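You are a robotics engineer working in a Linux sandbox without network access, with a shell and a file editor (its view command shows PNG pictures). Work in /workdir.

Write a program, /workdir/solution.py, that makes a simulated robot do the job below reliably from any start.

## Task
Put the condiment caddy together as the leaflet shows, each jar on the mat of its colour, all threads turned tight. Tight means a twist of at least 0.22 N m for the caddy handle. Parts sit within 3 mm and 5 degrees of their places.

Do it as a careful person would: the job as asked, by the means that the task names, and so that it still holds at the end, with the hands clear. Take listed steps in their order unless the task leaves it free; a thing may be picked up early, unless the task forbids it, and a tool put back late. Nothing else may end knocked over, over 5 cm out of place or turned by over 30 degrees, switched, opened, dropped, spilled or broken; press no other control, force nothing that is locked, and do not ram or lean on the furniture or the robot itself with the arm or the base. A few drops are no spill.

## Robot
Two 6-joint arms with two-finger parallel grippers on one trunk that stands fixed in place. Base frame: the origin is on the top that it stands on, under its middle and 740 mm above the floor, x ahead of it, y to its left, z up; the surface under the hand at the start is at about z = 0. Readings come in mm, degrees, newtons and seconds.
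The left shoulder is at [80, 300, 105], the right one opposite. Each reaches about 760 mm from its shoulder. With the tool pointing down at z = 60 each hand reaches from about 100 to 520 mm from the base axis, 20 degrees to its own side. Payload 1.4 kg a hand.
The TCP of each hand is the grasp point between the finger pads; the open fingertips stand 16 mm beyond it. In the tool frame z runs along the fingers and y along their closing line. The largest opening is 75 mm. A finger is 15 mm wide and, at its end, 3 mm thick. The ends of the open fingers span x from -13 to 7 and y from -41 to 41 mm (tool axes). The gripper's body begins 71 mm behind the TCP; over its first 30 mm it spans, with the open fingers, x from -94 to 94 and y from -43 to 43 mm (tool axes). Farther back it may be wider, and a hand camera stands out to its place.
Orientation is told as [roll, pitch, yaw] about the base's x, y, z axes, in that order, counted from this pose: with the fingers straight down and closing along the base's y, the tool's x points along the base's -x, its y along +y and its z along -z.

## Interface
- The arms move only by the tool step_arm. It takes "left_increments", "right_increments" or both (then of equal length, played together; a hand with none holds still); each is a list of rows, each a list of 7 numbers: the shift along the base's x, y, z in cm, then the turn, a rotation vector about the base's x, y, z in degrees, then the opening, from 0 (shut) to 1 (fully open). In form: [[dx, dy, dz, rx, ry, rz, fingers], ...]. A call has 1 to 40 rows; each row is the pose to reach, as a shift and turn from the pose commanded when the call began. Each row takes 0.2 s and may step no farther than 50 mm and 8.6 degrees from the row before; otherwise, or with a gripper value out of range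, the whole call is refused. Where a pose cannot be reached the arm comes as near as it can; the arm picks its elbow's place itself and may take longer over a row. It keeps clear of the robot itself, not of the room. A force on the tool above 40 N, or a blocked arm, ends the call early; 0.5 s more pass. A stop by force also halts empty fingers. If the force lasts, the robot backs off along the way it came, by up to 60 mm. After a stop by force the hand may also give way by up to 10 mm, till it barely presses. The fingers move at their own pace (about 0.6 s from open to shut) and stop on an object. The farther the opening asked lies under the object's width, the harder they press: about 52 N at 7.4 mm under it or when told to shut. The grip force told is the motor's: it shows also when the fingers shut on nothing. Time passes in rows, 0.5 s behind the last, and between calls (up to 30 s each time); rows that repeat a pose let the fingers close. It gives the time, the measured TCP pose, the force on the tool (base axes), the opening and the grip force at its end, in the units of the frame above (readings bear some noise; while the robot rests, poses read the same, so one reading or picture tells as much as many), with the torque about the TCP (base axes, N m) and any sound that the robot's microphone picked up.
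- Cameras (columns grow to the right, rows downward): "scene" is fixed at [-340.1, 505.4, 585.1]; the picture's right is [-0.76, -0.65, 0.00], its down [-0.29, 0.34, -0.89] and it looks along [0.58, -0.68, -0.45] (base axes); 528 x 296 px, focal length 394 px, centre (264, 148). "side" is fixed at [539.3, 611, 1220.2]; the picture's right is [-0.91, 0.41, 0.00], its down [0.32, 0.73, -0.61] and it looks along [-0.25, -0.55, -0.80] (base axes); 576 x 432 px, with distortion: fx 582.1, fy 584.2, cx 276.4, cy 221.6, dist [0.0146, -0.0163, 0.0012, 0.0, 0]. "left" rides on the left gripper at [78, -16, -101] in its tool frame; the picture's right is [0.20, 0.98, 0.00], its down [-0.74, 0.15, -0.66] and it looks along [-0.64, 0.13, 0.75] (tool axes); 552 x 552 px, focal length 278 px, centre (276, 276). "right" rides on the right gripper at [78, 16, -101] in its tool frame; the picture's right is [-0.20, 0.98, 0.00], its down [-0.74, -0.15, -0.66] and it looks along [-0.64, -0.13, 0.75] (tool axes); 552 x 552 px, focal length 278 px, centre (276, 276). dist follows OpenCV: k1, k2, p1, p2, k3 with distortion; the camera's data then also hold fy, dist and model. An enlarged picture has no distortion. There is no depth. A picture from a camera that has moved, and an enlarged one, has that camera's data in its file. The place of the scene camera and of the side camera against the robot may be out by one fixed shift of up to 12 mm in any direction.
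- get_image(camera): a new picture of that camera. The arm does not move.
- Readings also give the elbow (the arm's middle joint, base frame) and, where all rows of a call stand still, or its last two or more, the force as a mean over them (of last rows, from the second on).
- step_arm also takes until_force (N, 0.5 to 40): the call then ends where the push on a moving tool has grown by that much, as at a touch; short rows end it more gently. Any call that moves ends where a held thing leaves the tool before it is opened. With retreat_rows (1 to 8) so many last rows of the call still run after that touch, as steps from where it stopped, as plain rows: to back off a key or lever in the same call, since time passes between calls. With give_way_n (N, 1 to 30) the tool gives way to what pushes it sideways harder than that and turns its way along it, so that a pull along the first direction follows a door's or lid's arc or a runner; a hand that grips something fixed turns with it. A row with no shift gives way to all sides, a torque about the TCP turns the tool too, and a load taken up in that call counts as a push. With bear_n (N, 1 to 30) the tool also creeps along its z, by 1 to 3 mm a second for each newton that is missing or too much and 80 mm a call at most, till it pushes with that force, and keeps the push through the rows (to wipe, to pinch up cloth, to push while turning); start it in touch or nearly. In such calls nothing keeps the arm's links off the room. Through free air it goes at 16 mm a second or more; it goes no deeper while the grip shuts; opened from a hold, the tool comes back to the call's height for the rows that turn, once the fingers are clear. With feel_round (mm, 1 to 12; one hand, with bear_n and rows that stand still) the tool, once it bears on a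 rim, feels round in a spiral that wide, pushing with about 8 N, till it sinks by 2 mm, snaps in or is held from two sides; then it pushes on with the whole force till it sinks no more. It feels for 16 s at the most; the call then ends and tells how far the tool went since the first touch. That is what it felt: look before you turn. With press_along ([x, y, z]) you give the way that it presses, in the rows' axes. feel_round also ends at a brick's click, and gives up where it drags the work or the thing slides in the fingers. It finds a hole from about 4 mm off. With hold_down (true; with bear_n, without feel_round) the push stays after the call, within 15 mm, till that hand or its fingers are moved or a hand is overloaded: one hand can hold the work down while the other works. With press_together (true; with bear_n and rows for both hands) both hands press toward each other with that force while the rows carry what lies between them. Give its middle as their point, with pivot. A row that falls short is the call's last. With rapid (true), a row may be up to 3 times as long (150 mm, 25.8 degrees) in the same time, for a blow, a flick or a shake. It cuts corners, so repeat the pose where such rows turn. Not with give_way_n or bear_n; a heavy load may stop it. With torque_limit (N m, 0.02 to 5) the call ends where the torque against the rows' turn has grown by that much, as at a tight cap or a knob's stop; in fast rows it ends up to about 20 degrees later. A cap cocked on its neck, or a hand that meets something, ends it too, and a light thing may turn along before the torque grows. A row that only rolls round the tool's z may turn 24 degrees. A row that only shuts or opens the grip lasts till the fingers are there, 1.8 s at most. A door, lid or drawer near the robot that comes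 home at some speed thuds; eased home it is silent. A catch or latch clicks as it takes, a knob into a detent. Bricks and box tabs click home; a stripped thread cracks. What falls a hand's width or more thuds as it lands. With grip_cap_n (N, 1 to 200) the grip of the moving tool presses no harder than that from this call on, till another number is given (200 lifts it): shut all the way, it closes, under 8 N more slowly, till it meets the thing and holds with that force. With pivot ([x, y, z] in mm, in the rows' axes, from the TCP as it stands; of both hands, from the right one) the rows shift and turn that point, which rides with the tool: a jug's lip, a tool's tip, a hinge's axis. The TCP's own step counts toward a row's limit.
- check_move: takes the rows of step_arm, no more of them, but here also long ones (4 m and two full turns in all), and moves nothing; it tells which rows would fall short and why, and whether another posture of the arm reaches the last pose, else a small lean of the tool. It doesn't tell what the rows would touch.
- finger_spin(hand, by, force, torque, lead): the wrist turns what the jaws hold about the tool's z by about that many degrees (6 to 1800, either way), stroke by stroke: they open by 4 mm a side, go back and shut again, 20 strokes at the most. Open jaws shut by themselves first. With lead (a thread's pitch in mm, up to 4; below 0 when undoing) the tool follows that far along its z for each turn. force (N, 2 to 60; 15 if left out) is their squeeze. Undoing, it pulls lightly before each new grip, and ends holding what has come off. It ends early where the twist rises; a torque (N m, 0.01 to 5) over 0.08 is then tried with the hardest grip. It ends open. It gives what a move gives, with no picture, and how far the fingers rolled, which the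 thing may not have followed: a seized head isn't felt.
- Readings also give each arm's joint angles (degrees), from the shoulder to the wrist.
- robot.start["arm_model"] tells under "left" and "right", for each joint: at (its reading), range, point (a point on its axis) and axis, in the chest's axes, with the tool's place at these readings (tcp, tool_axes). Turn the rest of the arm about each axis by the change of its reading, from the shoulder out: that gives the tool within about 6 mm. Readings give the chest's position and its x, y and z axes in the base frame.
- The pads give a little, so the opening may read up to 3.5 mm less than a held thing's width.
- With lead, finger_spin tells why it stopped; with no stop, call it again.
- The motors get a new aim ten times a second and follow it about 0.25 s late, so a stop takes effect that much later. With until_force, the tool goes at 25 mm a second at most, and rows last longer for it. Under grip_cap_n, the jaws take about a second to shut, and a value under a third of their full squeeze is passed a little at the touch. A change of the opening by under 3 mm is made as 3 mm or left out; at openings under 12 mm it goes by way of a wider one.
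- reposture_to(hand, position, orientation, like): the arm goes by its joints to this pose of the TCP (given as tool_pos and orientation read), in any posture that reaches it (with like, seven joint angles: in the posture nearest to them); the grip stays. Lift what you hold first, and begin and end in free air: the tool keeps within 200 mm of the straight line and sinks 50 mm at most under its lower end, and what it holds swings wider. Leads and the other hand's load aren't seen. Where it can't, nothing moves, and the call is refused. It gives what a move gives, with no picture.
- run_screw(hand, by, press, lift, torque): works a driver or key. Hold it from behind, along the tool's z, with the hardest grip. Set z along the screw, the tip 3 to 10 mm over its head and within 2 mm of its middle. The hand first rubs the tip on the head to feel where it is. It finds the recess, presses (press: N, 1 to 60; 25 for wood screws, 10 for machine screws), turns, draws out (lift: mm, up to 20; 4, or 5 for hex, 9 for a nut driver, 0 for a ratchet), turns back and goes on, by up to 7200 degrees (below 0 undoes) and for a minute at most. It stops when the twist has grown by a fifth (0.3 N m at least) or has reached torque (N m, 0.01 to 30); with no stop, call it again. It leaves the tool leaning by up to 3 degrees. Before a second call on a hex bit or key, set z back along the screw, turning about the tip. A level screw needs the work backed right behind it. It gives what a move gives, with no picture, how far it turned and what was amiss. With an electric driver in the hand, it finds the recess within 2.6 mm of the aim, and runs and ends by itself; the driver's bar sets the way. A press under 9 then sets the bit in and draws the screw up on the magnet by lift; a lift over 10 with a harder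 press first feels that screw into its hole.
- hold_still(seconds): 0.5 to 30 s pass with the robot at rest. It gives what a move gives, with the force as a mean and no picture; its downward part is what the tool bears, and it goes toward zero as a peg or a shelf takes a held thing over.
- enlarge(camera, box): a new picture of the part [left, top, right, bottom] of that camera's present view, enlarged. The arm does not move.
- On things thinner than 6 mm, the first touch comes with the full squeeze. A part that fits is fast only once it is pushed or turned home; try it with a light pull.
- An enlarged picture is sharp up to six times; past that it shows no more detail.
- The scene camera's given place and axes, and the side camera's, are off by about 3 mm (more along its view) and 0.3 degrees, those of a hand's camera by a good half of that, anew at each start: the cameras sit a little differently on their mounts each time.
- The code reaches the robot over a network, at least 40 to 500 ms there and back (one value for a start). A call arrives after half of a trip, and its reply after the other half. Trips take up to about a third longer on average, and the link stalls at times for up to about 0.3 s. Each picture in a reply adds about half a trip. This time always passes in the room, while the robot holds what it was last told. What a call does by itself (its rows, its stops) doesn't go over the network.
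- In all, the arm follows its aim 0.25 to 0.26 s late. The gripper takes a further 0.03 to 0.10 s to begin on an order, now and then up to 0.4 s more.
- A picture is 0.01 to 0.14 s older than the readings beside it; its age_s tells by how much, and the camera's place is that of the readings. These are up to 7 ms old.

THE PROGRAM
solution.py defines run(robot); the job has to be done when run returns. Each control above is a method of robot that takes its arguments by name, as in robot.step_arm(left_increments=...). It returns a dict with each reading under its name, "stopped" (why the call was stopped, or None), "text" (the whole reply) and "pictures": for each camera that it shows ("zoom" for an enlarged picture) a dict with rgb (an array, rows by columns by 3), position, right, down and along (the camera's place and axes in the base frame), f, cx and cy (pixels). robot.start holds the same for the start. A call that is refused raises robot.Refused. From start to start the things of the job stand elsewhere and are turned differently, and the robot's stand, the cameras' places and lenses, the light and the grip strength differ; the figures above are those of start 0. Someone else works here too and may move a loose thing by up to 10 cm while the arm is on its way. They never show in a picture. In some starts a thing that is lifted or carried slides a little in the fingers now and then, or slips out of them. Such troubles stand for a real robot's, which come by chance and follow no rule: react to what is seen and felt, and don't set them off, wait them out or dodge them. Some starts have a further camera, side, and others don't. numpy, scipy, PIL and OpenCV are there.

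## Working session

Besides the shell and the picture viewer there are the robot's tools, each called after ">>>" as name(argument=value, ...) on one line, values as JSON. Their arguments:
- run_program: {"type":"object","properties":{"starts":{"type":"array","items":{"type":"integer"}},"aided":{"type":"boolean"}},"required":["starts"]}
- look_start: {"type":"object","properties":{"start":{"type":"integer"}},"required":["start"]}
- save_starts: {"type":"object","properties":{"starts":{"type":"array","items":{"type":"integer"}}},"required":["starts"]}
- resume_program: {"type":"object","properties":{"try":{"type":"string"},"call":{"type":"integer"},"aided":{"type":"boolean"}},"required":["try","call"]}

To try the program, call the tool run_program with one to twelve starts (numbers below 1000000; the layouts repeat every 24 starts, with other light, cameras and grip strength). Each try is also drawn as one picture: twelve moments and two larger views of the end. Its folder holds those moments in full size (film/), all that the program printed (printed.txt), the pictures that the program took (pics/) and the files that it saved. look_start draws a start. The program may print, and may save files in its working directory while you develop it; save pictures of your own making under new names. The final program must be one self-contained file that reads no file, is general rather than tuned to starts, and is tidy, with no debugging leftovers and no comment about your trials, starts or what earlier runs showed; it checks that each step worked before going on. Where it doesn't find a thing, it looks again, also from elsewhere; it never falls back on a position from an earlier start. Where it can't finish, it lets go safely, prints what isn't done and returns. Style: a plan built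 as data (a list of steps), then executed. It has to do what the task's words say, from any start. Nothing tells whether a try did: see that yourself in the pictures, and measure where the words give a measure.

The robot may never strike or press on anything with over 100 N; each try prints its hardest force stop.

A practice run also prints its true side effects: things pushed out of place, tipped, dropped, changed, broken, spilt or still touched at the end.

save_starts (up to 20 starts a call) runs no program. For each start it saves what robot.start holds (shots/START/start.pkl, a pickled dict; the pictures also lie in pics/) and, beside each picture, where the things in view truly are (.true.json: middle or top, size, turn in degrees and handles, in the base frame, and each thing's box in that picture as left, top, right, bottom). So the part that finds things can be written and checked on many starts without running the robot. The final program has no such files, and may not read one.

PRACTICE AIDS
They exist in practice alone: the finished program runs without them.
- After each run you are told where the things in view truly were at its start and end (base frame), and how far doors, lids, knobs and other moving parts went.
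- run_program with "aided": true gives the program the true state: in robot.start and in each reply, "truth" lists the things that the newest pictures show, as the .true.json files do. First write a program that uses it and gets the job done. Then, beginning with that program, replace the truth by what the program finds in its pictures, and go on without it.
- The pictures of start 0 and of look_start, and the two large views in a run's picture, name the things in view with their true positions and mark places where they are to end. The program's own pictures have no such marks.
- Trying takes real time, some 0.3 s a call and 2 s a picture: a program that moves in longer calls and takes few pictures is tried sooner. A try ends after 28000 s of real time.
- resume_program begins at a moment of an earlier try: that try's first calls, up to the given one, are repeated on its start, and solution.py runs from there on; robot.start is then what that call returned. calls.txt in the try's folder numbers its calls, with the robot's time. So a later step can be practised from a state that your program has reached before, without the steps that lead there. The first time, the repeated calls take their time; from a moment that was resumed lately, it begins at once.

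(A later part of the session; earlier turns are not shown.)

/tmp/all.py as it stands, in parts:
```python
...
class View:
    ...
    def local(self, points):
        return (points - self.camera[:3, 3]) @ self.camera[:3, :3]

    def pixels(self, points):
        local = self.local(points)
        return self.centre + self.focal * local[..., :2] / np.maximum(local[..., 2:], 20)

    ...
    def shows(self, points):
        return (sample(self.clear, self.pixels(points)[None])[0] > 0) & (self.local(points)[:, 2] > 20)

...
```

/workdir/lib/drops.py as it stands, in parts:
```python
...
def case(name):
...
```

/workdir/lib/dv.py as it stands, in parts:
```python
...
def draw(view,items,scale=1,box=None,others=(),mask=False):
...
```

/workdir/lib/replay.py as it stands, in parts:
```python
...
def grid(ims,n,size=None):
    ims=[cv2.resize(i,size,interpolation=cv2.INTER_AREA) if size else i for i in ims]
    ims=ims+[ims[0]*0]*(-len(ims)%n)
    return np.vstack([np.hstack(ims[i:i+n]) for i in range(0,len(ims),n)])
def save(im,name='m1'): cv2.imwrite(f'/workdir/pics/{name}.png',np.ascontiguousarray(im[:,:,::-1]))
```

```bash
cd /workdir; for s in 77 79 80 83; do echo "=== $s"; grep "DROPPED\|LANDED\|TROUBLE\|FAILED\|CARRY\|END" runs/030_start$s/log.txt | cut -c1-150 | awk '/CARRY/{c=$0; next} {if(c){print c; c=""}; print}' ; done
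```

```text
=== 77
[84] CARRY pillar 1  r 2.9 [ 306. -551.] [351.   1.   0.  -0.] [253.   1.   0.   0.] 
[95] DROPPED pillar from [ 321.7 -420.4  102.1] rel base [145.  12.] w0
[95] LANDED brass pillar [320.0, -538.0, 9.0] rel [262.   4.   9.] tilt 90
[95] TROUBLE dropped
[127] CARRY pillar 2  r 7.9 [ 471. -690.] [563.  -1.  30.   0.] [321.  -2.  30.  -0.] 
[140] DROPPED pillar from [ 465.1 -393.3  139.8] rel base [126. 156.] w0
[140] LANDED brass pillar [470.0, -440.0, 9.0] rel [173. 159.   9.] tilt 90
[140] LANDED sugar jar [355.0, -100.0, 35.0] rel [-173.   62.   35.] tilt 0
[140] TROUBLE dropped
[180] CARRY pillar 3  r 2.7 [ 321. -516.] [358. -48.  20.   0.] [503. -20.  20.   0.] spot [254. 135.]
[182] TROUBLE the pillar is not where it should be
[299] CARRY pillar 4 AWAY white jar r 0.8 [ 356. -100.] [355.  -4.  10.   0.] [449.  -7.  10.   0.] spot [420. -30.]
[313] DROPPED white jar from [420.9 -29.8  18.4] rel base [-238.  133.] w51
[313] LANDED sugar jar [419.0, -31.0, 37.0] rel [-237.  131.   37.] tilt 0
[313] TROUBLE dropped
[383] CARRY green jar  r 2.1 [ 282. -662.] [423.  -2.  10.  -0.] [290.   4.  10.  -0.] 
[394] DROPPED green jar from [ 365.1 -462.5  177.1] rel base [188.  54.] w0
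[394] TROUBLE dropped
[481] CARRY green jar  l 9.6 [408.  57.] [419.  91. -35.  -0.] [599.   5.  55.   0.] 
[491] TROUBLE the left arm finds no clear way
[546] CARRY brown jar  r 2.1 [115.  39.] [344.  -6.  -0.  -0.] [288.   7.   0.   0.] 
[558] DROPPED brown jar from [117.6  39.3  59.7] rel base [-326. -168.] w0
[558] LANDED jar lid [369.0, -740.0, 15.0] rel [465.  44.  16.] tilt 0
[558] LANDED fish sauce jar [102.0, 43.0, 35.0] rel [-331. -183.   37.] tilt 0
[558] TROUBLE dropped
[643] CARRY lid on the green jar  r 1.5 [230.   7.] [351.  -1.  -0.   0.] [291.   4.   0.   0.] 
[656] DROPPED lid from [315.1 -99.3 137.3] rel base [-177.   24.] w0
[656] LANDED jar lid [297.0, 14.0, 15.0] rel [-290.   12.   13.] tilt 0
[656] TROUBLE dropped
[736] CARRY lid on the white jar  l 1.2 [136. 219.] [112.  47.   0.   0.] [309.   1.   0.   0.] spot [210.  30.]
[750] DROPPED lid from [210.2  30.5   6.7] rel base [-312.  -74.] w14
[750] LANDED jar lid [210.0, 30.0, 15.0] rel [-311.  -74.   13.] tilt 0
[750] TROUBLE dropped
[802] CARRY spoon 1  r 6.7 [ 406. -437.] [371.  42.  10.  -0.] [331.  -2.  10.   0.] 
[821] DROPPED spoon from [ 387.6 -353.7    9. ] rel base [81. 82.] w5
[821] LANDED condiment spoon [385.0, -354.0, 72.0] rel [81. 79. 73.] tilt 3
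[821] TROUBLE dropped
[929] CARRY handle  r 8.2 [ 511. -550.] [517. -63.  20.  12.] [359.   6.  16.  -3.] spot [345. -96.]
[943] DROPPED handle from [ 495.3 -268.1  285. ] rel base [  0. 196.] w0
[943] TROUBLE dropped
[966] TROUBLE no hand can bring a handle to its place
[988] TROUBLE no hand can bring a handle to its place
[1010] TROUBLE no hand can bring a handle to its place
[1032] TROUBLE no hand can bring a handle to its place
[1054] TROUBLE no hand can bring a handle to its place
[1054] TROUBLE handle has been tried too often
[1054] FAILED handle
[1055] END real 7987 calls 1943 cpu 2422 sim 2876
=== 79
[70] CARRY pillar 1  r 3.0 [ 262. -664.] [416.   1.  -0.  -0.] [241.   6.   0.   0.] 
[82] DROPPED pillar from [ 302.3 -614.5  139. ] rel base [390. -27.] w0
[82] LANDED brass pillar [242.0, -625.0, 9.0] rel [395. -88.   9.] tilt 90
[82] TROUBLE dropped
[217] CARRY green jar  r 1.7 [ 117. -507.] [214.  -0.   0.  -0.] [300.  -4.   0.  -0.] 
[219] TROUBLE the green jar is not where it should be
[279] CARRY red jar  r 1.7 [ 183. -625.] [348.  -6.   0.  -0.] [218.   3.   0.  -0.] 
[290] DROPPED red jar from [ 336.  -402.3  135.5] rel base [182.  27.] w0
[290] LANDED chilli flake jar [223.0, -475.0, 26.0] rel [244. -93.  27.] tilt 90
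[290] TROUBLE dropped
[349] TROUBLE no red jar is seen
[399] TROUBLE no red jar is seen
[449] TROUBLE no red jar is seen
[505] TROUBLE no red jar is seen
[561] TROUBLE no red jar is seen
[561] TROUBLE red jar has been tried too often
[561] FAILED red jar
[562] CARRY white jar  r 2.5 [ 456. -199.] [407. -14.  10.   0.] [193.  -4.  10.  -0.] 
[577] DROPPED white jar from [ 254.3 -269.5   63.3] rel base [ 44. -42.] w0
[577] LANDED chilli flake jar [223.0, -475.0, 26.0] rel [245. -93.  25.] tilt 90
[577] LANDED sugar jar [251.0, -269.0, 57.0] rel [ 43. -46.  56.] tilt 0
[577] TROUBLE dropped
[643] CARRY lid on the green jar  r 1.6 [111. -95.] [211.  -1.  -0.   0.] [299.  -5.   0.  -0.] 
[656] DROPPED lid from [ 331.9 -175.5  101.2] rel base [-44.  43.] w0
[656] LANDED chilli flake jar [223.0, -475.0, 26.0] rel [246. -89.  25.] tilt 90
[656] LANDED jar lid [332.0, -174.0, 100.0] rel [-45.  43. 100.] tilt 0
[656] TROUBLE dropped
[722] CARRY lid on the brown jar  r 3.0 [ 225. -779.] [504.  -4.  20.  -0.] [280.  -3.  20.  -0.] 
[734] DROPPED lid from [ 396.  -395.5  176.2] rel base [181.  89.] w0
[734] LANDED chilli flake jar [223.0, -475.0, 26.0] rel [246. -90.  25.] tilt 90
[734] LANDED condiment spoon [411.0, -456.0, 68.0] rel [242.  99.  67.] tilt 10
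[734] TROUBLE dropped
[839] CARRY lid on the white jar  r 5.4 [ 489. -595.] [517.  35.  30.  -0.] [190.  -4.  30.   0.] 
[851] DROPPED lid from [ 480.5 -543.9  182.1] rel base [336. 161.] w0
[851] LANDED chilli flake jar [223.0, -475.0, 26.0] rel [246. -91.  27.] tilt 90
[851] LANDED jar lid [563.0, -607.0, 15.0] rel [406. 237.  15.] tilt 0
[851] TROUBLE dropped
[935] CARRY spoon 1  r 16.1 [ 404. -421.] [360.  19.  40.  -0.] [317. -41.  40.  -0.] 
[948] DROPPED spoon from [ 381.5 -297.1   63. ] rel base [82. 83.] w0
[948] LANDED condiment spoon [379.0, -296.0, 72.0] rel [81. 80. 71.] tilt 4
[948] LANDED chilli flake jar [223.0, -475.0, 26.0] rel [246. -90.  24.] tilt 90
[948] TROUBLE dropped
[1011] CARRY spoon 1  r 4.2 [ 380. -298.] [314.   4.  12.  -2.] [320. -56.  10.  -0.] 
[1018] TROUBLE the grip on the spoon failed
[1075] CARRY spoon 1  r 3.5 [ 403. -463.] [385.  23.   3.  -6.] [321. -25.  10.  -0.] 
[1082] TROUBLE the grip on the spoon failed
[1165] CARRY spoon 1  r 7.5 [ 382. -296.] [319.   4.  10.  -1.] [321.  50.  10.  -0.] 
[1173] TROUBLE the grip on the spoon failed
[1236] CARRY spoon 1  r 6.3 [ 404. -463.] [364.  24.  16.  -7.] [321. -55.  10.  -0.] 
[1243] TROUBLE the grip on the spoon failed
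[1320] CARRY spoon 1  r 8.4 [ 403. -462.] [365.  25.  44.  -5.] [317.   5.  40.  -0.] 
[1327] TROUBLE the grip on the spoon failed
[1327] TROUBLE spoon 1 has been tried too often
[1327] FAILED spoon 1
[1328] END real 7616 calls 2546 cpu 1828 sim 3831
=== 80
[77] CARRY pillar 1  r 2.8 [ 227. -468.] [237.   0.   0.  -0.] [385.  -0.   0.   0.] 
[88] TROUBLE the base is not where it should be
[174] CARRY pillar 4  r 10.1 [ 329. -419.] [265.  30.  40.   0.] [299.  91. -50.   0.] 
[186] DROPPED pillar from [ 309.5 -135.9  137. ] rel base [-58. -32.] w0
[186] LANDED brass pillar [318.0, -484.0, 9.0] rel [ -43. -380.    9.] tilt 90
[186] LANDED jar lid [224.0, 327.0, 15.0] rel [-152.  430.   18.] tilt 0
[186] TROUBLE dropped
[332] CARRY brown jar  r 3.9 [ 49. 118.] [418. -62.   0.   0.] [425. -80.   0.  -0.] 
[343] DROPPED brown jar from [287.   70.4 115. ] rel base [-85. 176.] w0
[343] LANDED fish sauce jar [269.0, 181.0, 26.0] rel [-105.  287.   28.] tilt 90
[343] TROUBLE dropped
[443] CARRY lid on the brown jar  r 1.9 [ 188. -627.] [350.  -6.  10.  -0.] [425.  -4.  10.  -0.] 
[455] DROPPED lid from [ 465.4 -303.5  182.5] rel base [  98. -198.] w0
[455] LANDED jar lid [503.0, -379.0, 15.0] rel [ 136. -272.   14.] tilt 0
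[455] TROUBLE dropped
[633] CARRY spoon 2  r 2.3 [ 394. -262.] [334.  -3.  10.  -1.] [407.  -2.  10.   0.] 
[644] DROPPED spoon from [ 401.5 -262.1  120. ] rel base [  32. -158.] w0
[644] LANDED condiment spoon [400.0, -267.0, 69.0] rel [  30. -163.   69.] tilt 5
[644] TROUBLE dropped
[682] CARRY spoon 3  r 6.4 [ 403. -389.] [355.  18.  -0.   0.] [359. -96.  -0.   0.] 
[696] DROPPED spoon from [288.9 -19.9  65.7] rel base [-81.  82.] w0
[696] LANDED condiment spoon [289.0, -23.0, 72.0] rel [-81.  79.  73.] tilt 4
[696] TROUBLE dropped
[771] CARRY spoon 3  r 3.4 [288. -20.] [358.  39.  11.  -1.] [358.  -6.  11.  -0.] 
[779] TROUBLE the grip on the spoon failed
[854] CARRY spoon 3  r 2.7 [ 406. -349.] [347.  11.  10.  -1.] [358. -51.  10.   0.] 
[916] TROUBLE the spoon does not go in
[961] TROUBLE the spoon does not go in
[1011] TROUBLE the spoon does not go in
[1065] TROUBLE the spoon does not go in
[1090] CARRY spoon 3  l 4.1 [290. -24.] [395. -36.  19.   1.] [394.  10.  21.  -0.] 
[1098] TROUBLE the grip on the spoon failed
[1168] TROUBLE spoon 3 has been tried too often
[1168] FAILED spoon 3
[1169] TROUBLE no hand can bring a spoon to its place
[1253] CARRY spoon 4  r 7.5 [ 404. -259.] [275. -14.  20.   0.] [230. -20.  15.   0.] spot [227. -53.]
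[1264] DROPPED spoon from [ 368.3 -181.7  148. ] rel base [ -2. -75.] w0
[1264] LANDED condiment spoon [343.0, -258.0, 33.0] rel [ -29. -151.   36.] tilt 90
[1264] LANDED condiment spoon [289.0, -28.0, 72.0] rel [-82.  79.  76.] tilt 6
[1264] TROUBLE dropped
[1385] CARRY spoon 4  l 0.4 [420. 204.] [361.  12.   0.   0.] [361.  12.   0.   0.] spot [420. 204.]
[1392] TROUBLE the grip on the spoon failed
[1464] TROUBLE no hand can bring a spoon to its place
[1537] TROUBLE spoon 4 has been tried too often
[1537] FAILED spoon 4
[1538] END real 8003 calls 2822 cpu 1930 sim 3823
=== 83
[203] CARRY ring plate  r 4.4 [415. 122.] [547.  -7.  30.   0.] [187.  31.  30.  -0.] 
[215] DROPPED ring plate from [ 356.4 -171.7  148.7] rel base [112. -97.] w0
[215] LANDED ring plate [397.0, -100.0, 52.0] rel [ 188. -129.   53.] tilt 21
[215] TROUBLE dropped
[275] CARRY brown jar  r 4.5 [177. 195.] [506.  -2.  20.   0.] [165. -33.  20.   0.] 
[287] DROPPED brown jar from [268.9   2.9 115.7] rel base [276.   8.] w0
[287] LANDED fish sauce jar [243.0, 84.0, 35.0] rel [354.  42.  34.] tilt 0
[287] TROUBLE dropped
[333] CARRY red jar  r 4.0 [ 465. -509.] [454. -33.  10.   0.] [228.  -1.  10.  -0.] 
[345] DROPPED red jar from [ 471.5 -512.3   55.8] rel base [-214. -247.] w0
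[345] LANDED chilli flake jar [465.0, -506.0, 35.0] rel [-208. -240.   34.] tilt 0
[345] TROUBLE dropped
[387] CARRY white jar  r 2.5 [ 444. -141.] [414. -23.  10.  -0.] [245.  -7.  10.   0.] 
[402] DROPPED white jar from [ 298.7 -232.3   60.4] rel base [ 45. -45.] w0
[402] LANDED sugar jar [298.0, -233.0, 57.0] rel [ 44. -45.  57.] tilt 0
[402] TROUBLE dropped
[444] CARRY lid on the brown jar  r 1.7 [236. -60.] [298.   6.   0.   0.] [168.  -3.   0.   0.] 
[455] DROPPED lid from [ 241.5 -142.3  142.4] rel base [129.  21.] w0
[455] LANDED jar lid [243.0, -48.0, 15.0] rel [223.  30.  14.] tilt 0
[455] TROUBLE dropped
[487] CARRY lid on the red jar  r 1.5 [243. -48.] [311.   5.   1.  -0.] [229.  -1.   0.   0.] 
[499] DROPPED lid from [ 299.4 -150.9  139.4] rel base [127. -37.] w0
[499] LANDED jar lid [258.0, -72.0, 15.0] rel [201.  13.  15.] tilt 0
[499] TROUBLE dropped
[540] CARRY lid on the white jar  r 3.1 [ 461. -414.] [417. -74.   0.   0.] [246.  -6.   0.   0.] 
[555] DROPPED lid from [ 296.7 -232.4  101.8] rel base [ 45. -44.] w0
[555] LANDED jar lid [299.0, -232.0, 100.0] rel [ 45. -46. 100.] tilt 0
[555] TROUBLE dropped
[580] CARRY spoon 1  r 8.0 [ 384. -495.] [378.  37.  10.   0.] [164.  -6.  10.  -0.] 
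[595] DROPPED spoon from [ 177.3 -181.    61.3] rel base [83. 81.] w0
[595] LANDED condiment spoon [175.0, -182.0, 72.0] rel [82. 83. 73.] tilt 0
[595] TROUBLE dropped
[664] CARRY spoon 1  r 4.7 [ 176. -182.] [164. -52.  10.   0.] [163.  24.  10.  -0.] 
[671] TROUBLE the grip on the spoon failed
[740] CARRY spoon 1  r 8.8 [ 176. -182.] [159. -53.  41.   1.] [161. -37.  40.  -0.] 
[747] TROUBLE the grip on the spoon failed
[810] CARRY spoon 1  r 9.9 [ 176. -182.] [163. -52.  11.   1.] [164.  -6.  10.  -0.] 
[817] TROUBLE the grip on the spoon failed
[886] CARRY spoon 1  r 14.1 [ 177. -183.] [163. -53.  12.   0.] [164.  24.  10.  -0.] 
[894] TROUBLE the grip on the spoon failed
[957] CARRY spoon 1  r 17.7 [ 177. -182.] [162. -52.  12.   1.] [164.  54.  10.  -0.] 
[964] TROUBLE the grip on the spoon failed
[964] TROUBLE spoon 1 has been tried too often
[964] FAILED spoon 1
[965] CARRY spoon 2  r 3.7 [ 177. -182.] [164. -53.  11.  -0.] [295.   4.  10.  -0.] 
[972] TROUBLE the grip on the spoon failed
[1043] CARRY spoon 2  r 7.6 [ 177. -182.] [163. -52.  11.   1.] [296.  34.  10.   0.] 
[1050] TROUBLE the grip on the spoon failed
[1121] CARRY spoon 2  r 8.0 [ 177. -182.] [161. -54.  41.   0.] [292.  20.  40.   0.] 
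[1130] TROUBLE the grip on the spoon failed
[1201] CARRY spoon 2  r 11.0 [ 177. -183.] [161. -52.  11.   1.] [296. -26.  10.   0.] 
[1208] TROUBLE the grip on the spoon failed
[1273] CARRY spoon 2  r 11.7 [ 176. -183.] [160. -53.  41.   1.] [292. -11.  40.   0.] 
[1280] TROUBLE the grip on the spoon failed
[1351] CARRY spoon 2  r 14.5 [ 176. -183.] [162. -52.  11.   0.] [296. -56.  10.   0.] 
[1358] TROUBLE the grip on the spoon failed
[1358] TROUBLE spoon 2 has been tried too often
[1358] FAILED spoon 2
[1359] END real 7891 calls 2618 cpu 1932 sim 3850
```

```bash
cd /workdir; cat lib/lg.sh; . lib/lg.sh; lg 030_start72 998 1200 190 | grep -v "rows" | head -120
```

```text
lg () 
{ 
    awk -F'[][]' -v a=$2 -v b=$3 '$2>=a && $2<=b' runs/$1/log.txt | cut -c1-${4:-185}
}
[998]   fit#142 ring plate  q0.90 moved [ 0.1  0.1  1.6  0.2  0.3 -0.1] at [ 318.6 -267.1   49.5] err [ 0.6 -1.1  0.8] tilt 0 yaw -1
[998]   fit#143 spoon  q0.70 moved [ 0.1  0.2  0.  -0.8  0.6 -0. ] at [ 401.4 -348.8   11.8] err [ 0.5 -1.1  0. ] tilt 0 yaw -1
[998] SNAP spoon 3 t=2622
[998] CARRY spoon 3  r 7.8 [ 405. -463.] [380.  25.  10.  -0.] [208.  -3.  10.  -0.] 
[1000]   fit#144 rack  q0.96 moved [-0.7 -0.2 -0.4  0.1  0.1 -0.2] at [ 379.3 -510.8    0.9] 
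[1000]   fit#145 spoon  q0.80 moved [ 0.2  0.5  0.   0.2 -0.4  0. ] at [ 404.8 -463.     8.5] err [ 0.4 -1.1 -0.3] tilt 0 yaw -0
[1003]   fit#146 rack  q0.94 moved [0.5 0.2 0.3 0.  0.1 0.1] at [ 379.8 -510.6    1.3] 
[1003]   fit#147 spoon  q0.74 moved [-0.1  0.1  0.   0.1  0.3 -0. ] at [ 405.2 -462.6    8.8] err [ 1.  -0.9  0.1] tilt 0 yaw -0
[1007]   fit#148 spoon held q0.80 moved [-0.  -0.1 -0.1 -0.1  0.  -0.2] at [ 405.8 -462.5   36.1] err [ 0.7 -0.6  0.3] tilt 0 yaw -0 | STEADY [-0.  -0.3 -0.  -0.1  0.  -0.2] err [ 0.7 -0.6  
[1010] DROPPED spoon from [ 431.1 -474.6  156.1] rel base [ 112. -208.] w0
[1010] LANDED condiment spoon [408.0, -468.0, 69.0] rel [  88. -201.   68.] tilt 8
[1010] SNAP dropped t=2647
[1010] TROUBLE dropped
[1027] shown ring plate [ 318.  -266.9   49. ] 0.90
[1027] cand spoon 8 v 33 g 51s 0.33[ 407 -470   68] l4 0.30[ 485 -253   45] l89
[1033] cand spoon 11 v 1 g 1s 0.35[ 408 -471   67] l6
[1039] cand spoon 11 v 1 g 2s
[1039] stock 8 views; missing ['spoon'] gone []
[1081] cand spoon 20 v 33 g 55s 0.32[ 407 -468   67] l3
[1087] cand spoon 23 v 1 g 1s 0.31[ 408 -471   67] l6
[1087] stock 20 views; missing ['spoon'] gone []
[1087] shown lid [ 273.6 -223.9   85.7] 0.96
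[1087] shown lid [ 360.4 -222.1   85.7] 1.00
[1087] shown lid [ 362.7 -310.4   85.5] 1.00
[1087] shown spoon [ 399.1 -185.    12.4] 0.80
[1087] shown spoon [ 400.8 -348.4   11.2] 0.75
[1087] CARRY spoon 3  r 3.7 [ 405. -420.] [364.  19.  10.  -0.] [208. -63.  10.   0.] 
[1089]   fit#149 rack  q0.98 moved [0.  1.4 1.  0.  0.1 0.2] at [ 380.1 -509.3    0.5] 
[1089]   fit#150 spoon  q0.76 moved [ 0.  -0.2  0.  -0.  -0.2  0. ] at [ 404.4 -419.2    8.4] err [ 0.3  0.8 -0.3] tilt 0 yaw -0
[1092]   fit#151 rack  q0.94 moved [-0.1 -0.4  0.7  0.  -0.  -0. ] at [ 380.  -509.7    1.1] 
[1092]   fit#152 spoon  q0.64 moved [-0.1 -0.4 -0.  -0.4 -0.3 -0. ] at [ 404.3 -420.     9.1] err [-0.   0.7  0.3] tilt 0 yaw -0
[1095]   fit#153 spoon held q0.66 moved [ 0.  -0.1  0.8  0.1 -0.  -0. ] at [ 404.  -419.7   37.7] err [-0.4  0.8  0.9] tilt 0 yaw -0 | STEADY [0.  0.1 0.  0.1 0.  0. ] err [-0.4  0.8  0.1] t
[1096] TRUTHMOVE condiment spoon [ 233. -186.  139.] 1
[1097]   fit#154 spoon held q0.68 moved [ 0.   0.4 -0.8 -0.  -0.   0.1] at [ 234.3 -186.    78. ] err [ 1.4  0.1 -0.8] tilt 1 yaw -0 | STEADY [ 0.1  0.2 -0.  -0.1  0.1  0.1] err [1.5 0.2 0. 
[1097]   fit#155 ring plate  q0.87 moved [ 0.4 -0.1  0.2 -0.1  0.   0. ] at [ 318.4 -267.    49.2] err [ 0.4 -1.   0.6] tilt 0 yaw -0
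[1099]   fit#156 spoon held q0.75 moved [-0.   0.1 -0.2 -0.2  0.  -0.6] at [ 235.8 -185.9   62.3] err [ 1.3  0.1 -0.4] tilt 0 yaw -1 | STEADY [-0.2 -0.3 -0.  -0.2  0.1 -0.6] err [ 1.3  0.1 -
[1099]   fit#157 ring plate  q0.86 moved [ 0.2 -0.1  0.2 -0.1  0.  -0. ] at [ 318.7 -267.1   49.4] err [ 0.7 -1.1  0.9] tilt 0 yaw -1
[1103] SNAP put t=2916
[1103] CRANK -55 120
[1107]   fit#158 ring plate  q0.74 moved [-0.3  0.8 -0.6  0.1 -0.   0.2] at [ 318.4 -266.2   48.8] err [0.4 0.7 0.3] tilt 0 yaw -0
[1107]   fit#159 spoon  q0.90 moved [-0.4  0.1 -0.   0.4 -0.   0. ] at [ 235.2 -186.5   12.1] err [0.  0.3 0.3] tilt 0 yaw -1
[1107] SNAP spoon 4 t=2924
[1107] CARRY spoon 4  r 2.2 [ 405. -462.] [388.  26.  17.   5.] [181.   1.  20.  -0.] 
[1109]   fit#160 rack  q0.95 moved [-0.5 -0.6  0.1  0.  -0.  -0.3] at [ 379.5 -510.3    1.3] 
[1109]   fit#161 spoon  q0.50 moved [-0.   0.6 -0.   0.2 -0.7 -0. ] at [ 405.1 -462.4    9.5] err [-1.1 -2.6  0.2] tilt 8 yaw -105
[1112]   fit#162 rack  q0.90 moved [ 0.8  1.3 -0.3  0.  -0.   0.3] at [ 380.4 -509.     1. ] 
[1112]   fit#163 spoon  q0.57 moved [0.2 0.5 0.  0.5 0.5 0. ] at [ 405.9 -460.5    9.2] err [ 0.2 -1.2 -0.1] tilt 8 yaw -105
[1115] TROUBLE the grip on the spoon failed
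[1132] shown ring plate [ 318.9 -267.    48.7] 0.86
[1132] cand spoon 8 v 33 g 51s 0.39[ 408 -470   69] l7
[1138] cand spoon 11 v 2 g 3s 0.39[ 408 -471   69] l7
[1138] stock 8 views; missing ['spoon'] gone []
[1180] cand spoon 20 v 33 g 58s 0.40[ 407 -467   69] l3
[1186] cand spoon 23 v 2 g 2s 0.36[ 407 -471   69] l7
[1186] stock 20 views; missing ['spoon'] gone []
[1186] shown lid [ 274.2 -223.9   85. ] 0.98
[1186] shown lid [ 361.1 -222.    85.4] 0.96
[1186] shown lid [ 363.5 -310.3   85.5] 1.00
[1186] shown spoon [ 400.  -185.1   12.2] 0.90
[1186] shown spoon [ 402.  -348.5   11.5] 0.82
[1186] shown spoon [ 236.  -187.2   11.5] 0.90
[1186] CARRY spoon 4  r 5.6 [ 405. -461.] [389.  26.  17.   7.] [182. -29.  20.   0.] 
[1188]   fit#164 rack  q0.94 moved [-0.6  0.3 -0.3  0.1  0.1 -0.1] at [ 379.5 -510.4    1.1] 
[1188]   fit#165 spoon  q0.56 moved [-0.1 -0.  -0.  -0.5 -0.4 -0. ] at [ 404.5 -461.3    8.9] err [-0.9 -2.3 -0.5] tilt 8 yaw -90
[1191]   fit#166 rack  q0.89 moved [ 0.9  1.2 -0.1  0.  -0.   0.2] at [ 380.3 -509.2    1. ] 
[1191]   fit#167 spoon  q0.54 moved [ 0.  -0.1  0.  -0.2  0.3  0. ] at [ 405.3 -460.2    8.8] err [ 0.1 -1.  -0.6] tilt 8 yaw -90
[1194] TROUBLE the grip on the spoon failed
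```

```bash
cd /workdir; cat o.sh both.sh lib/drops.py lib/find2.py lib/dv.py; ls cases | wc -l; ls cases | head -80 | tr '\n' ' '
```

```text
#!/bin/bash
# offline script runner
cd /workdir; PYTHONPATH=$PYTHONPATH:/workdir/lib timeout ${T:-550} python3 "$@"
#!/bin/bash
s=$1; shift; (./o.sh $s 0 "$@" > /tmp/o1 2>&1 & ./o.sh $s 1 "$@" > /tmp/o2 2>&1; wait); cat /tmp/o1 /tmp/o2
from dv import *
import re,os
TN={'ring plate':'ring plate','pillar':'brass pillar','lid':'jar lid','spoon':'condiment spoon','red jar':'chilli flake jar','white jar':'sugar jar','brown jar':'fish sauce jar'}
def build(run,span=70):
    """cases of a stress run, as small pickles"""
    L=pickle.load(open(f'/workdir/runs/{run}/rec.pkl','rb')); sn=pickle.load(open(f'/workdir/runs/{run}/snaps.pkl','rb'))
    log=open(f'/workdir/runs/{run}/log.txt').read()
    for n,s in sn.items():
        d=pickle.loads(s)
        if d['label']!='dropped': continue
        k=[a['load'] for a in d['arms'] if a['load'] is not None][0]
        ends=[int(m) for m in re.findall(r'\[(\d+)\] (?:CARRY|TROUBLE no|FAILED)',log) if int(m)>n]
        end=ends[0] if ends else max(L)
        state=None; shots=[]; truth=[]
        for m in range(n,end+1):
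            r=L[m][2]
            if 'left_tool_pos' in r: state={a:b for a,b in r.items() if a not in('pictures','truth','text')}
            for c,p in r['pictures'].items(): shots.append((m,c,p,state))
            for t in r.get('truth') or []:
                if m>n+1: truth=[x for x in truth if np.linalg.norm(np.subtract(x['centre'],t['centre']))>8]+[t]
        os.makedirs('/workdir/cases',exist_ok=True)
        pickle.dump(dict(snap=d,k=k,shots=shots,truth=truth),open(f'/workdir/cases/{run}_{n}.pkl','wb'))
def case(name):
    c=pickle.load(open(f'/workdir/cases/{name}.pkl','rb')); d=c['snap']
    job=Job(Fake(c['shots'][0][3])); job.things=[Thing(KINDS[k],p) for k,p in d['things']]; job.caddy=[job.things[i] for i in d['caddy']]
    for a,s in zip(job.arms,d['arms']): a.errors=s['errors']
    lost=job.things.pop(c['k']); V=[]
    for m,cam,p,state in c['shots']:
        a=job.arms[cam=='right']; a.read(state); v=View(a,{**p,'rgb':cv2.imdecode(p['rgb'],1)[:,:,::-1]}); v.n=m; V.append(v)
    tr=[t for t in c['truth'] if t['name']==TN.get(lost.kind.name) and all(np.linalg.norm(o.middle()-t['centre'])>9 for o in job.things if o.kind is lost.kind)]
    return job,lost,V,(tr[0] if tr else None)
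def names(): return sorted(os.path.basename(f)[:-4] for f in glob.glob('/workdir/cases/*.pkl'))
if __name__=='__main__':
    for r in sys.argv[1:]: build(os.path.basename(r))
from drops import *
def run(name):
    job,lost,V,tr=case(name); kind=lost.kind; t0=time.time()
    if KF and KF not in kind.name: return
    V=V[:9]
    hints=[lost]+[Thing(kind,job.caddy[0].pose@p.seat) for p in PLAN if p.kind is kind and all(apart(job.caddy[0].pose@p.seat,t.pose)>10 for t in job.caddy if t.kind is kind)][:1]
    G=job.guesses(V,kind,hints); t1=time.time()
    R=candidates(V,G,job.things,True); out=[]; seen=[]
    for m,t in R:
        if all(np.linalg.norm(t.middle()-s)>5 for s in seen):
            seen.append(t.middle()); out.append(('T' if tr and np.linalg.norm(t.middle()-tr['centre'])<6 else 'f')+'%.2f'%m+str(t.middle().round().astype(int))+'l%d'%lean(t.pose))
    print(name[4:],kind.name[:5],tr and (tr['tilt'],tr['centre']),len(V),'v %.0f+%.0fs'%(t1-t0,time.time()-t1),*out[:3],flush=True)
if __name__=='__main__':
    KF=sys.argv[2]
    N=[n for n in names() if any(a in n for a in sys.argv[3:])]
    for n in N[int(sys.argv[1])::2]: run(n)
import sys,pickle,json,time; sys.path.insert(0,'/workdir/lib')
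import glob
from replay import *
import types
S=types.ModuleType('S'); sys.modules['S']=S
exec(compile(''.join(open(f).read() for f in sorted(glob.glob('/workdir/src/*.py'))),'/tmp/all.py','exec'),S.__dict__)
open('/tmp/all.py','w').write(''.join(open(f).read() for f in sorted(glob.glob('/workdir/src/*.py'))))
globals().update({k:v for k,v in S.__dict__.items() if not k.startswith('__')})
np.set_printoptions(precision=1,suppress=True,linewidth=170)
def pad(e): return np.insert(e,12,[0,0]) if len(e)==18 else e
class Fake:
    def __init__(s,start): s.start=start
def views_of(run):
    L=load(run); r=Fake(L[0][2]); arms={n:Arm(r,n) for n in SIDES}; V=[]
    for n,k,rep in L[1:]:
        if 'left_tool_pos' in rep:
            for a in arms.values(): a.read(rep)
        for c,p in rep['pictures'].items():
            if c in arms: V.append(View(arms[c],p))
    return arms,V,L
def draw(view,items,scale=1,box=None,others=(),mask=False):
    im=np.clip(view.rgb,0,255).astype(np.uint8)
    if mask: im=(im*(0.75+0.25*view.clear[...,None])).astype(np.uint8); im[...,2]=np.where(view.clear<1,np.minimum(im[...,2].astype(int)+40,255),im[...,2])
    x0,y0,x1,y1=box or (0,0,552,552)
    im=cv2.resize(np.pad(im,((300,300),(300,300),(0,0)))[y0+300:y1+300,x0+300:x1+300],None,fx=scale,fy=scale,interpolation=cv2.INTER_CUBIC)
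    for t in items:
        o=view.outline(t,[x for x in list(items)+list(others) if x is not t])
        for p in (view.pixels(carried(t.pose,o.points))-(x0,y0))*scale: cv2.circle(im,(int(p[0]),int(p[1])),1 if scale>2 else 0,(255,0,255) if scale>1 else (0,0,255),-1)
    return im
def crop(view,t,size=200,others=(),margin=1.25):
    px=np.concatenate([view.pixels(carried(t.pose,s.corners)) for s in t.kind.solids]); c=(px.min(0)+px.max(0))/2; h=int(min((px.max(0)-px.min(0)).max()/2*margin+4,290))
    x,y=np.clip(c,0,552).astype(int)
    return cv2.resize(draw(view,[t],size/(2*h),(x-h,y-h,x+h,y+h),others),(size,size))
def truth_of(st):
    out=[]
    for c in ('side','scene','left','right'):
        try: th=json.load(open(f'/workdir/shots/{st}/pics/000_{c}.true.json'))['things']
        except Exception: continue
        for t in th:
            if not any(t['centre']==o['centre'] for o in out): out.append(t)
    return out
def near_truth(tr,t):
    c=carried(t.pose,np.concatenate([s.corners for s in t.kind.solids])); c=(c.min(0)+c.max(0))/2
    o=min(tr,key=lambda o:np.hypot(*(c[:2]-o['centre'][:2]))); d=c[:2]-o['centre'][:2]
    return f"{o['name'][:14]} {d}" if np.hypot(*d)<25 else f'? {c[:2]}'
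def calibrated(run):
    arms,V,L=views_of(run); arms=list(arms.values())
    import os
    f=f'/tmp/cal_{run}.pkl'
    if not os.path.exists(f):
        recs=[base_record(v,r) for v in V for r in [base_in(v)] if r]
        B=calibrate(arms,recs); pickle.dump((B,[a.errors for a in arms]),open(f,'wb'))
    B,E=pickle.load(open(f,'rb'))
    for a,e in zip(arms,E): a.errors=e
    for v in V: v.camera=v.camera_with(v.arm.errors)
    return arms,V,Thing(BASE,B)
KINDS={k.name:k for k in [BASE,PLATE,RACK,HANDLE,LID,PILLAR,SPOON,LEAFLET,*JARS.values()]}
_cache={}
def fit_view(run,i):
    if run not in _cache: _cache[run]=(pickle.load(open(f'/workdir/runs/{run}/rec.pkl','rb')),pickle.load(open(f'/workdir/runs/{run}/fits.pkl','rb')))
    L,F=_cache[run]; f=F[i]; n=f['n']; p=dict(L[n][2]['pictures'][f['arm']]); p['rgb']=cv2.imdecode(p['rgb'],1)[:,:,::-1]
    while 'left_tool_pos' not in L[n][2]: n-=1
    a=Arm(Fake(L[n][2]),f['arm']); v=View(a,p); v.camera=f['camera']; v.tool=f['tool']
    return v,Thing(KINDS[f['kind']],f['pose']),[Thing(KINDS[k],p) for k,p in f['others']],f
def show_fits(run,ids,size=330,cols=5,margin=1.3):
    ims=[]
    for i in ids:
        v,t,o,f=fit_view(run,i); im=crop(v,t,size,o,margin); cv2.putText(im,f"{i} q{f['q']:.2f}",(3,14),0,.5,(0,255,255)); ims.append(im)
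    save(grid(ims,cols))

def views_new(run,upto=10**9):
    L=pickle.load(open(f'/workdir/runs/{run}/rec.pkl','rb')); r=Fake(L[min(L)][2]); arms={n:Arm(r,n) for n in SIDES}; V=[]
    sn=pickle.load(open(f'/workdir/runs/{run}/snaps.pkl','rb'))
    if sn:
        for a,s in zip(arms.values(),pickle.loads(sn[min(sn)])['arms']): a.errors=pad(s['errors'])
    for n in sorted(L)[1:]:
        if n>upto: break
        rep=L[n][2]
        if 'left_tool_pos' in rep:
            for a in arms.values(): a.read(rep)
        for c,p in rep['pictures'].items():
            if c in arms: v=View(arms[c],{**p,'rgb':cv2.imdecode(p['rgb'],1)[:,:,::-1]}); v.n=n; v.tool=arms[c].tool; V.append(v)
    return arms,V,L
def snap_things(run,n=None):
    sn=pickle.load(open(f'/workdir/runs/{run}/snaps.pkl','rb')); d=pickle.loads(sn[n or min(sn)])
    return [Thing(KINDS[k],p) for k,p in d['things']]
def rectified(view,pose,ur=(-20,20),vr=(0,130),s=6,facing=True,step=5):
    """the plane through a thing's axis"""
    up=pose[:3,2]; u=pose[:3,0]
    if facing: u=unit(np.cross(pose[:3,3]-view.camera[:3,3],up))
    us,vs=np.meshgrid(np.arange(ur[0],ur[1],1/s),np.arange(vr[1],vr[0],-1/s))
    im=np.clip(cv2.remap(view.rgb,(view.pixels(pose[:3,3]+us[...,None]*u+vs[...,None]*up)-0.5).astype(np.float32),None,cv2.INTER_CUBIC),0,255).astype(np.uint8); g=im.copy()
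    for a in range(int(np.ceil(ur[0]/step))*step,ur[1],step):
        x=int(round((a-ur[0])*s)); cv2.line(g,(x,0),(x,9999),(0,0,255),1)
    for a in range(int(np.ceil(vr[0]/step))*step,vr[1],step):
        y=int(round((vr[1]-a)*s)); cv2.line(g,(0,y),(9999,y),(0,0,255),1)
        if a%(2*step)==0: cv2.putText(im,str(a),(0,y-2),0,0.4,(255,0,0),1)
    return cv2.addWeighted(im,0.8,g,0.2,0)
def pics(run,ns):
    L=pickle.load(open(f'/workdir/runs/{run}/rec.pkl','rb'))
    return [cv2.imdecode(p['rgb'],1)[:,:,::-1] for n in ns for p in L[n][2]['pictures'].values()]
34
026_start24_185.pkl 026_start24_220.pkl 026_start24_251.pkl 026_start24_366.pkl 026_start24_540.pkl 026_start25_96.pkl 026_start26_235.pkl 026_start27_101.pkl 026_start27_142.pkl 026_start28_192.pkl 026_start28_248.pkl 026_start28_280.pkl 026_start28_352.pkl 026_start28_403.pkl 026_start28_452.pkl 026_start28_500.pkl 026_start28_651.pkl 026_start30_240.pkl 026_start30_97.pkl 026_start33_180.pkl 026_start33_224.pkl 026_start33_258.pkl 026_start33_293.pkl 026_start33_324.pkl 026_start33_463.pkl 026_start33_518.pkl 026_start34_128.pkl 026_start34_231.pkl 026_start34_336.pkl 026_start34_371.pkl 026_start34_403.pkl 026_start34_443.pkl 026_start34_537.pkl 026_start34_582.pkl 
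```

```bash
cd /workdir; . lib/lg.sh; lg 030_start72 304 430 190 | grep -v "rows" | head -40; echo; lg 030_start79 290 400 190 | grep -v "rows" | head -30; echo;  lg 030_start72 605 816 190 | grep -v "rows" | head -60
```

```text
[304] DROPPED red jar from [ 111.3 -534.3  111.5] rel base [-210. -265.] w0
[304] LANDED chilli flake jar [127.0, -476.0, 26.0] rel [-194. -206.   24.] tilt 90
[304] SNAP dropped t=766
[304] TROUBLE dropped
[321] shown ring plate [ 318.6 -266.7   48.9] 0.88
[321] cand red jar 8 v 32 g 4s
[321] stock 8 views; missing ['red jar'] gone []
[363] cand red jar 20 v 32 g 5s
[363] stock 20 views; missing ['red jar'] gone []
[363] TROUBLE no red jar is seen
[371] shown ring plate [ 318.5 -266.4   49. ] 0.87
[371] cand red jar 4 v 31 g 4s 0.56[ 127 -475   26] l89
[377] cand red jar 7 v 1 g 0s
[377] stock 4 views; missing ['red jar'] gone []
[419] cand red jar 20 v 31 g 5s
[419] stock 20 views; missing ['red jar'] gone []
[419] TROUBLE no red jar is seen
[427] shown ring plate [ 318.5 -266.6   48.9] 0.87
[427] cand red jar 4 v 31 g 3s 0.55[ 127 -474   26] l89

[290] DROPPED red jar from [ 336.  -402.3  135.5] rel base [182.  27.] w0
[290] LANDED chilli flake jar [223.0, -475.0, 26.0] rel [244. -93.  27.] tilt 90
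[290] SNAP dropped t=818
[290] TROUBLE dropped
[307] shown ring plate [ 292.7 -222.8   48.7] 0.87
[307] cand red jar 8 v 32 g 4s
[307] stock 8 views; missing ['red jar'] gone []
[349] cand red jar 20 v 32 g 6s
[349] stock 20 views; missing ['red jar'] gone []
[349] TROUBLE no red jar is seen
[357] shown ring plate [ 292.6 -223.2   48.7] 0.90
[357] cand red jar 4 v 29 g 3s
[357] stock 4 views; missing ['red jar'] gone []
[399] cand red jar 20 v 31 g 5s
[399] stock 20 views; missing ['red jar'] gone []
[399] TROUBLE no red jar is seen

[605] DROPPED white jar from [ 361.2 -310.2   92.1] rel base [ 43. -44.] w0
[605] LANDED chilli flake jar [127.0, -476.0, 26.0] rel [-194. -206.   27.] tilt 90
[605] LANDED sugar jar [389.0, -285.0, 92.0] rel [ 71. -19.  92.] tilt 0
[605] SNAP dropped t=1540
[605] TROUBLE dropped
[614] shown ring plate [ 318.8 -266.5   49.3] 0.83
[614] cand red jar 4 v 30 g 3s 0.56[ 127 -474   26] l89
[614] cand white jar 4 v 32 g 9s 0.27[ 445 -174   48] l90 0.26[  82 -336   26] l89
[620] cand red jar 7 v 1 g 0s
[626] cand white jar 7 v 1 g 1s
[632] cand white jar 7 v 1 g 1s
[632] stock 4 views; missing ['red jar', 'white jar'] gone []
[674] cand red jar 20 v 30 g 4s 0.55[ 127 -475   26] l90
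[674] cand white jar 20 v 32 g 18s
[680] cand red jar 23 v 1 g 0s
[680] stock 20 views; missing ['red jar', 'white jar'] gone []
[680] TROUBLE no white jar is seen
[688] shown ring plate [ 318.9 -266.6   49.1] 0.84
[688] cand red jar 4 v 30 g 3s 0.56[ 127 -474   26] l90
[688] cand white jar 4 v 31 g 9s 0.26[ 445 -175   48] l90
[694] cand red jar 7 v 2 g 0s
[700] cand white jar 7 v 1 g 0s
[700] stock 4 views; missing ['red jar', 'white jar'] gone []
[742] cand red jar 20 v 30 g 3s
[742] cand white jar 20 v 31 g 14s 0.26[ 367 -313   57] l0 0.25[ 386 -274   82] l89
[748] cand white jar 23 v 2 g 1s
[748] stock 20 views; missing ['red jar', 'white jar'] gone []
[748] TROUBLE no white jar is seen
[756] shown ring plate [ 318.8 -266.6   49.1] 0.84
[756] cand red jar 4 v 30 g 2s 0.56[ 128 -475   26] l89
[756] cand white jar 4 v 31 g 8s 0.27[ 444 -175   48] l90
[762] cand red jar 7 v 1 g 0s
[768] cand white jar 7 v 1 g 0s
[768] stock 4 views; missing ['red jar', 'white jar'] gone []
[810] cand red jar 20 v 30 g 4s
[810] cand white jar 20 v 31 g 20s 0.49[ 390 -284   91] l0 0.25[ 390 -282   57] l0
[816] cand white jar 23 v 2 g 2s 0.50[ 390 -285   93] l0
[816] stock 20 views; missing ['red jar'] gone []
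[816]    + white jar [ 389.7 -285.3   93.1] 0 0 err [ 0.7 -0.3  1.1] tilt 0
[816] CARRY white jar  r 3.0 [ 390. -285.] [330. -63.   0.  -0.] [303. -27.   0.  -0.] 
```

```bash
cd /workdir; time ./o.sh lib/drops.py runs/030_start72 runs/030_start73 runs/030_start74 runs/030_start75 runs/030_start77 runs/030_start79 runs/030_start80 runs/030_start83; ls cases | grep 030 | tr '\n' ' '; df -h /workdir | tail -1; du -sh runs cases
```

```text
030_start72_1010.pkl 030_start72_164.pkl 030_start72_251.pkl 030_start72_304.pkl 030_start72_605.pkl 030_start72_82.pkl 030_start72_845.pkl 030_start72_907.pkl 030_start73_1226.pkl 030_start73_162.pkl 030_start73_209.pkl 030_start73_647.pkl 030_start73_697.pkl 030_start73_734.pkl 030_start74_299.pkl 030_start74_644.pkl 030_start74_726.pkl 030_start74_783.pkl 030_start74_889.pkl 030_start75_263.pkl 030_start75_376.pkl 030_start75_447.pkl 030_start77_140.pkl 030_start77_313.pkl 030_start77_394.pkl 030_start77_558.pkl 030_start77_656.pkl 030_start77_750.pkl 030_start77_821.pkl 030_start77_943.pkl 030_start77_95.pkl 030_start79_290.pkl 030_start79_577.pkl 030_start79_656.pkl 030_start79_734.pkl 030_start79_82.pkl 030_start79_851.pkl 030_start79_948.pkl 030_start80_1264.pkl 030_start80_186.pkl 030_start80_343.pkl 030_start80_455.pkl 030_start80_644.pkl 030_start80_696.pkl 030_start83_215.pkl 030_start83_287.pkl 030_start83_345.pkl 030_start83_402.pkl 030_start83_455.pkl 030_start83_499.pkl 030_start83_555.pkl 030_start83_595.pkl /dev/vda        252G  9.3G   72G  12% /
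7.6G	runs
177M	cases
real	0m23.989s
user	0m5.733s
sys	0m18.197s
```

```bash
cd /workdir; cat > /tmp/a.py <<'E'
from drops import *
ims=[]
for name,c in (('030_start72_304',(127,-476,26)),('030_start79_290',(223,-475,26)),('030_start73_209',(365,-185,40)),('030_start74_299',(409,457,35)),('030_start72_605',(389,-285,92))):
    job,lost,V,tr=case(name); c=np.array(c,float)
    vs=sorted([v for v in V if v.shows(c[None])[0]],key=lambda v:np.linalg.norm(v.local(c)))[:6]
    for v in vs:
        p=v.pixels(c).astype(int); h=int(278*65/v.local(c)[2]); im=draw(v,[],250/(2*h),(p[0]-h,p[1]-h,p[0]+h,p[1]+h)); im=cv2.resize(im,(250,250)); cv2.putText(im,str(v.n),(3,14),0,.5,(0,255,255)); ims.append(im)
    ims+=[np.zeros((250,250,3),np.uint8)]*(6-len(vs))
save(grid(ims,6))
E
./o.sh /tmp/a.py
```

```text
(no output)
```

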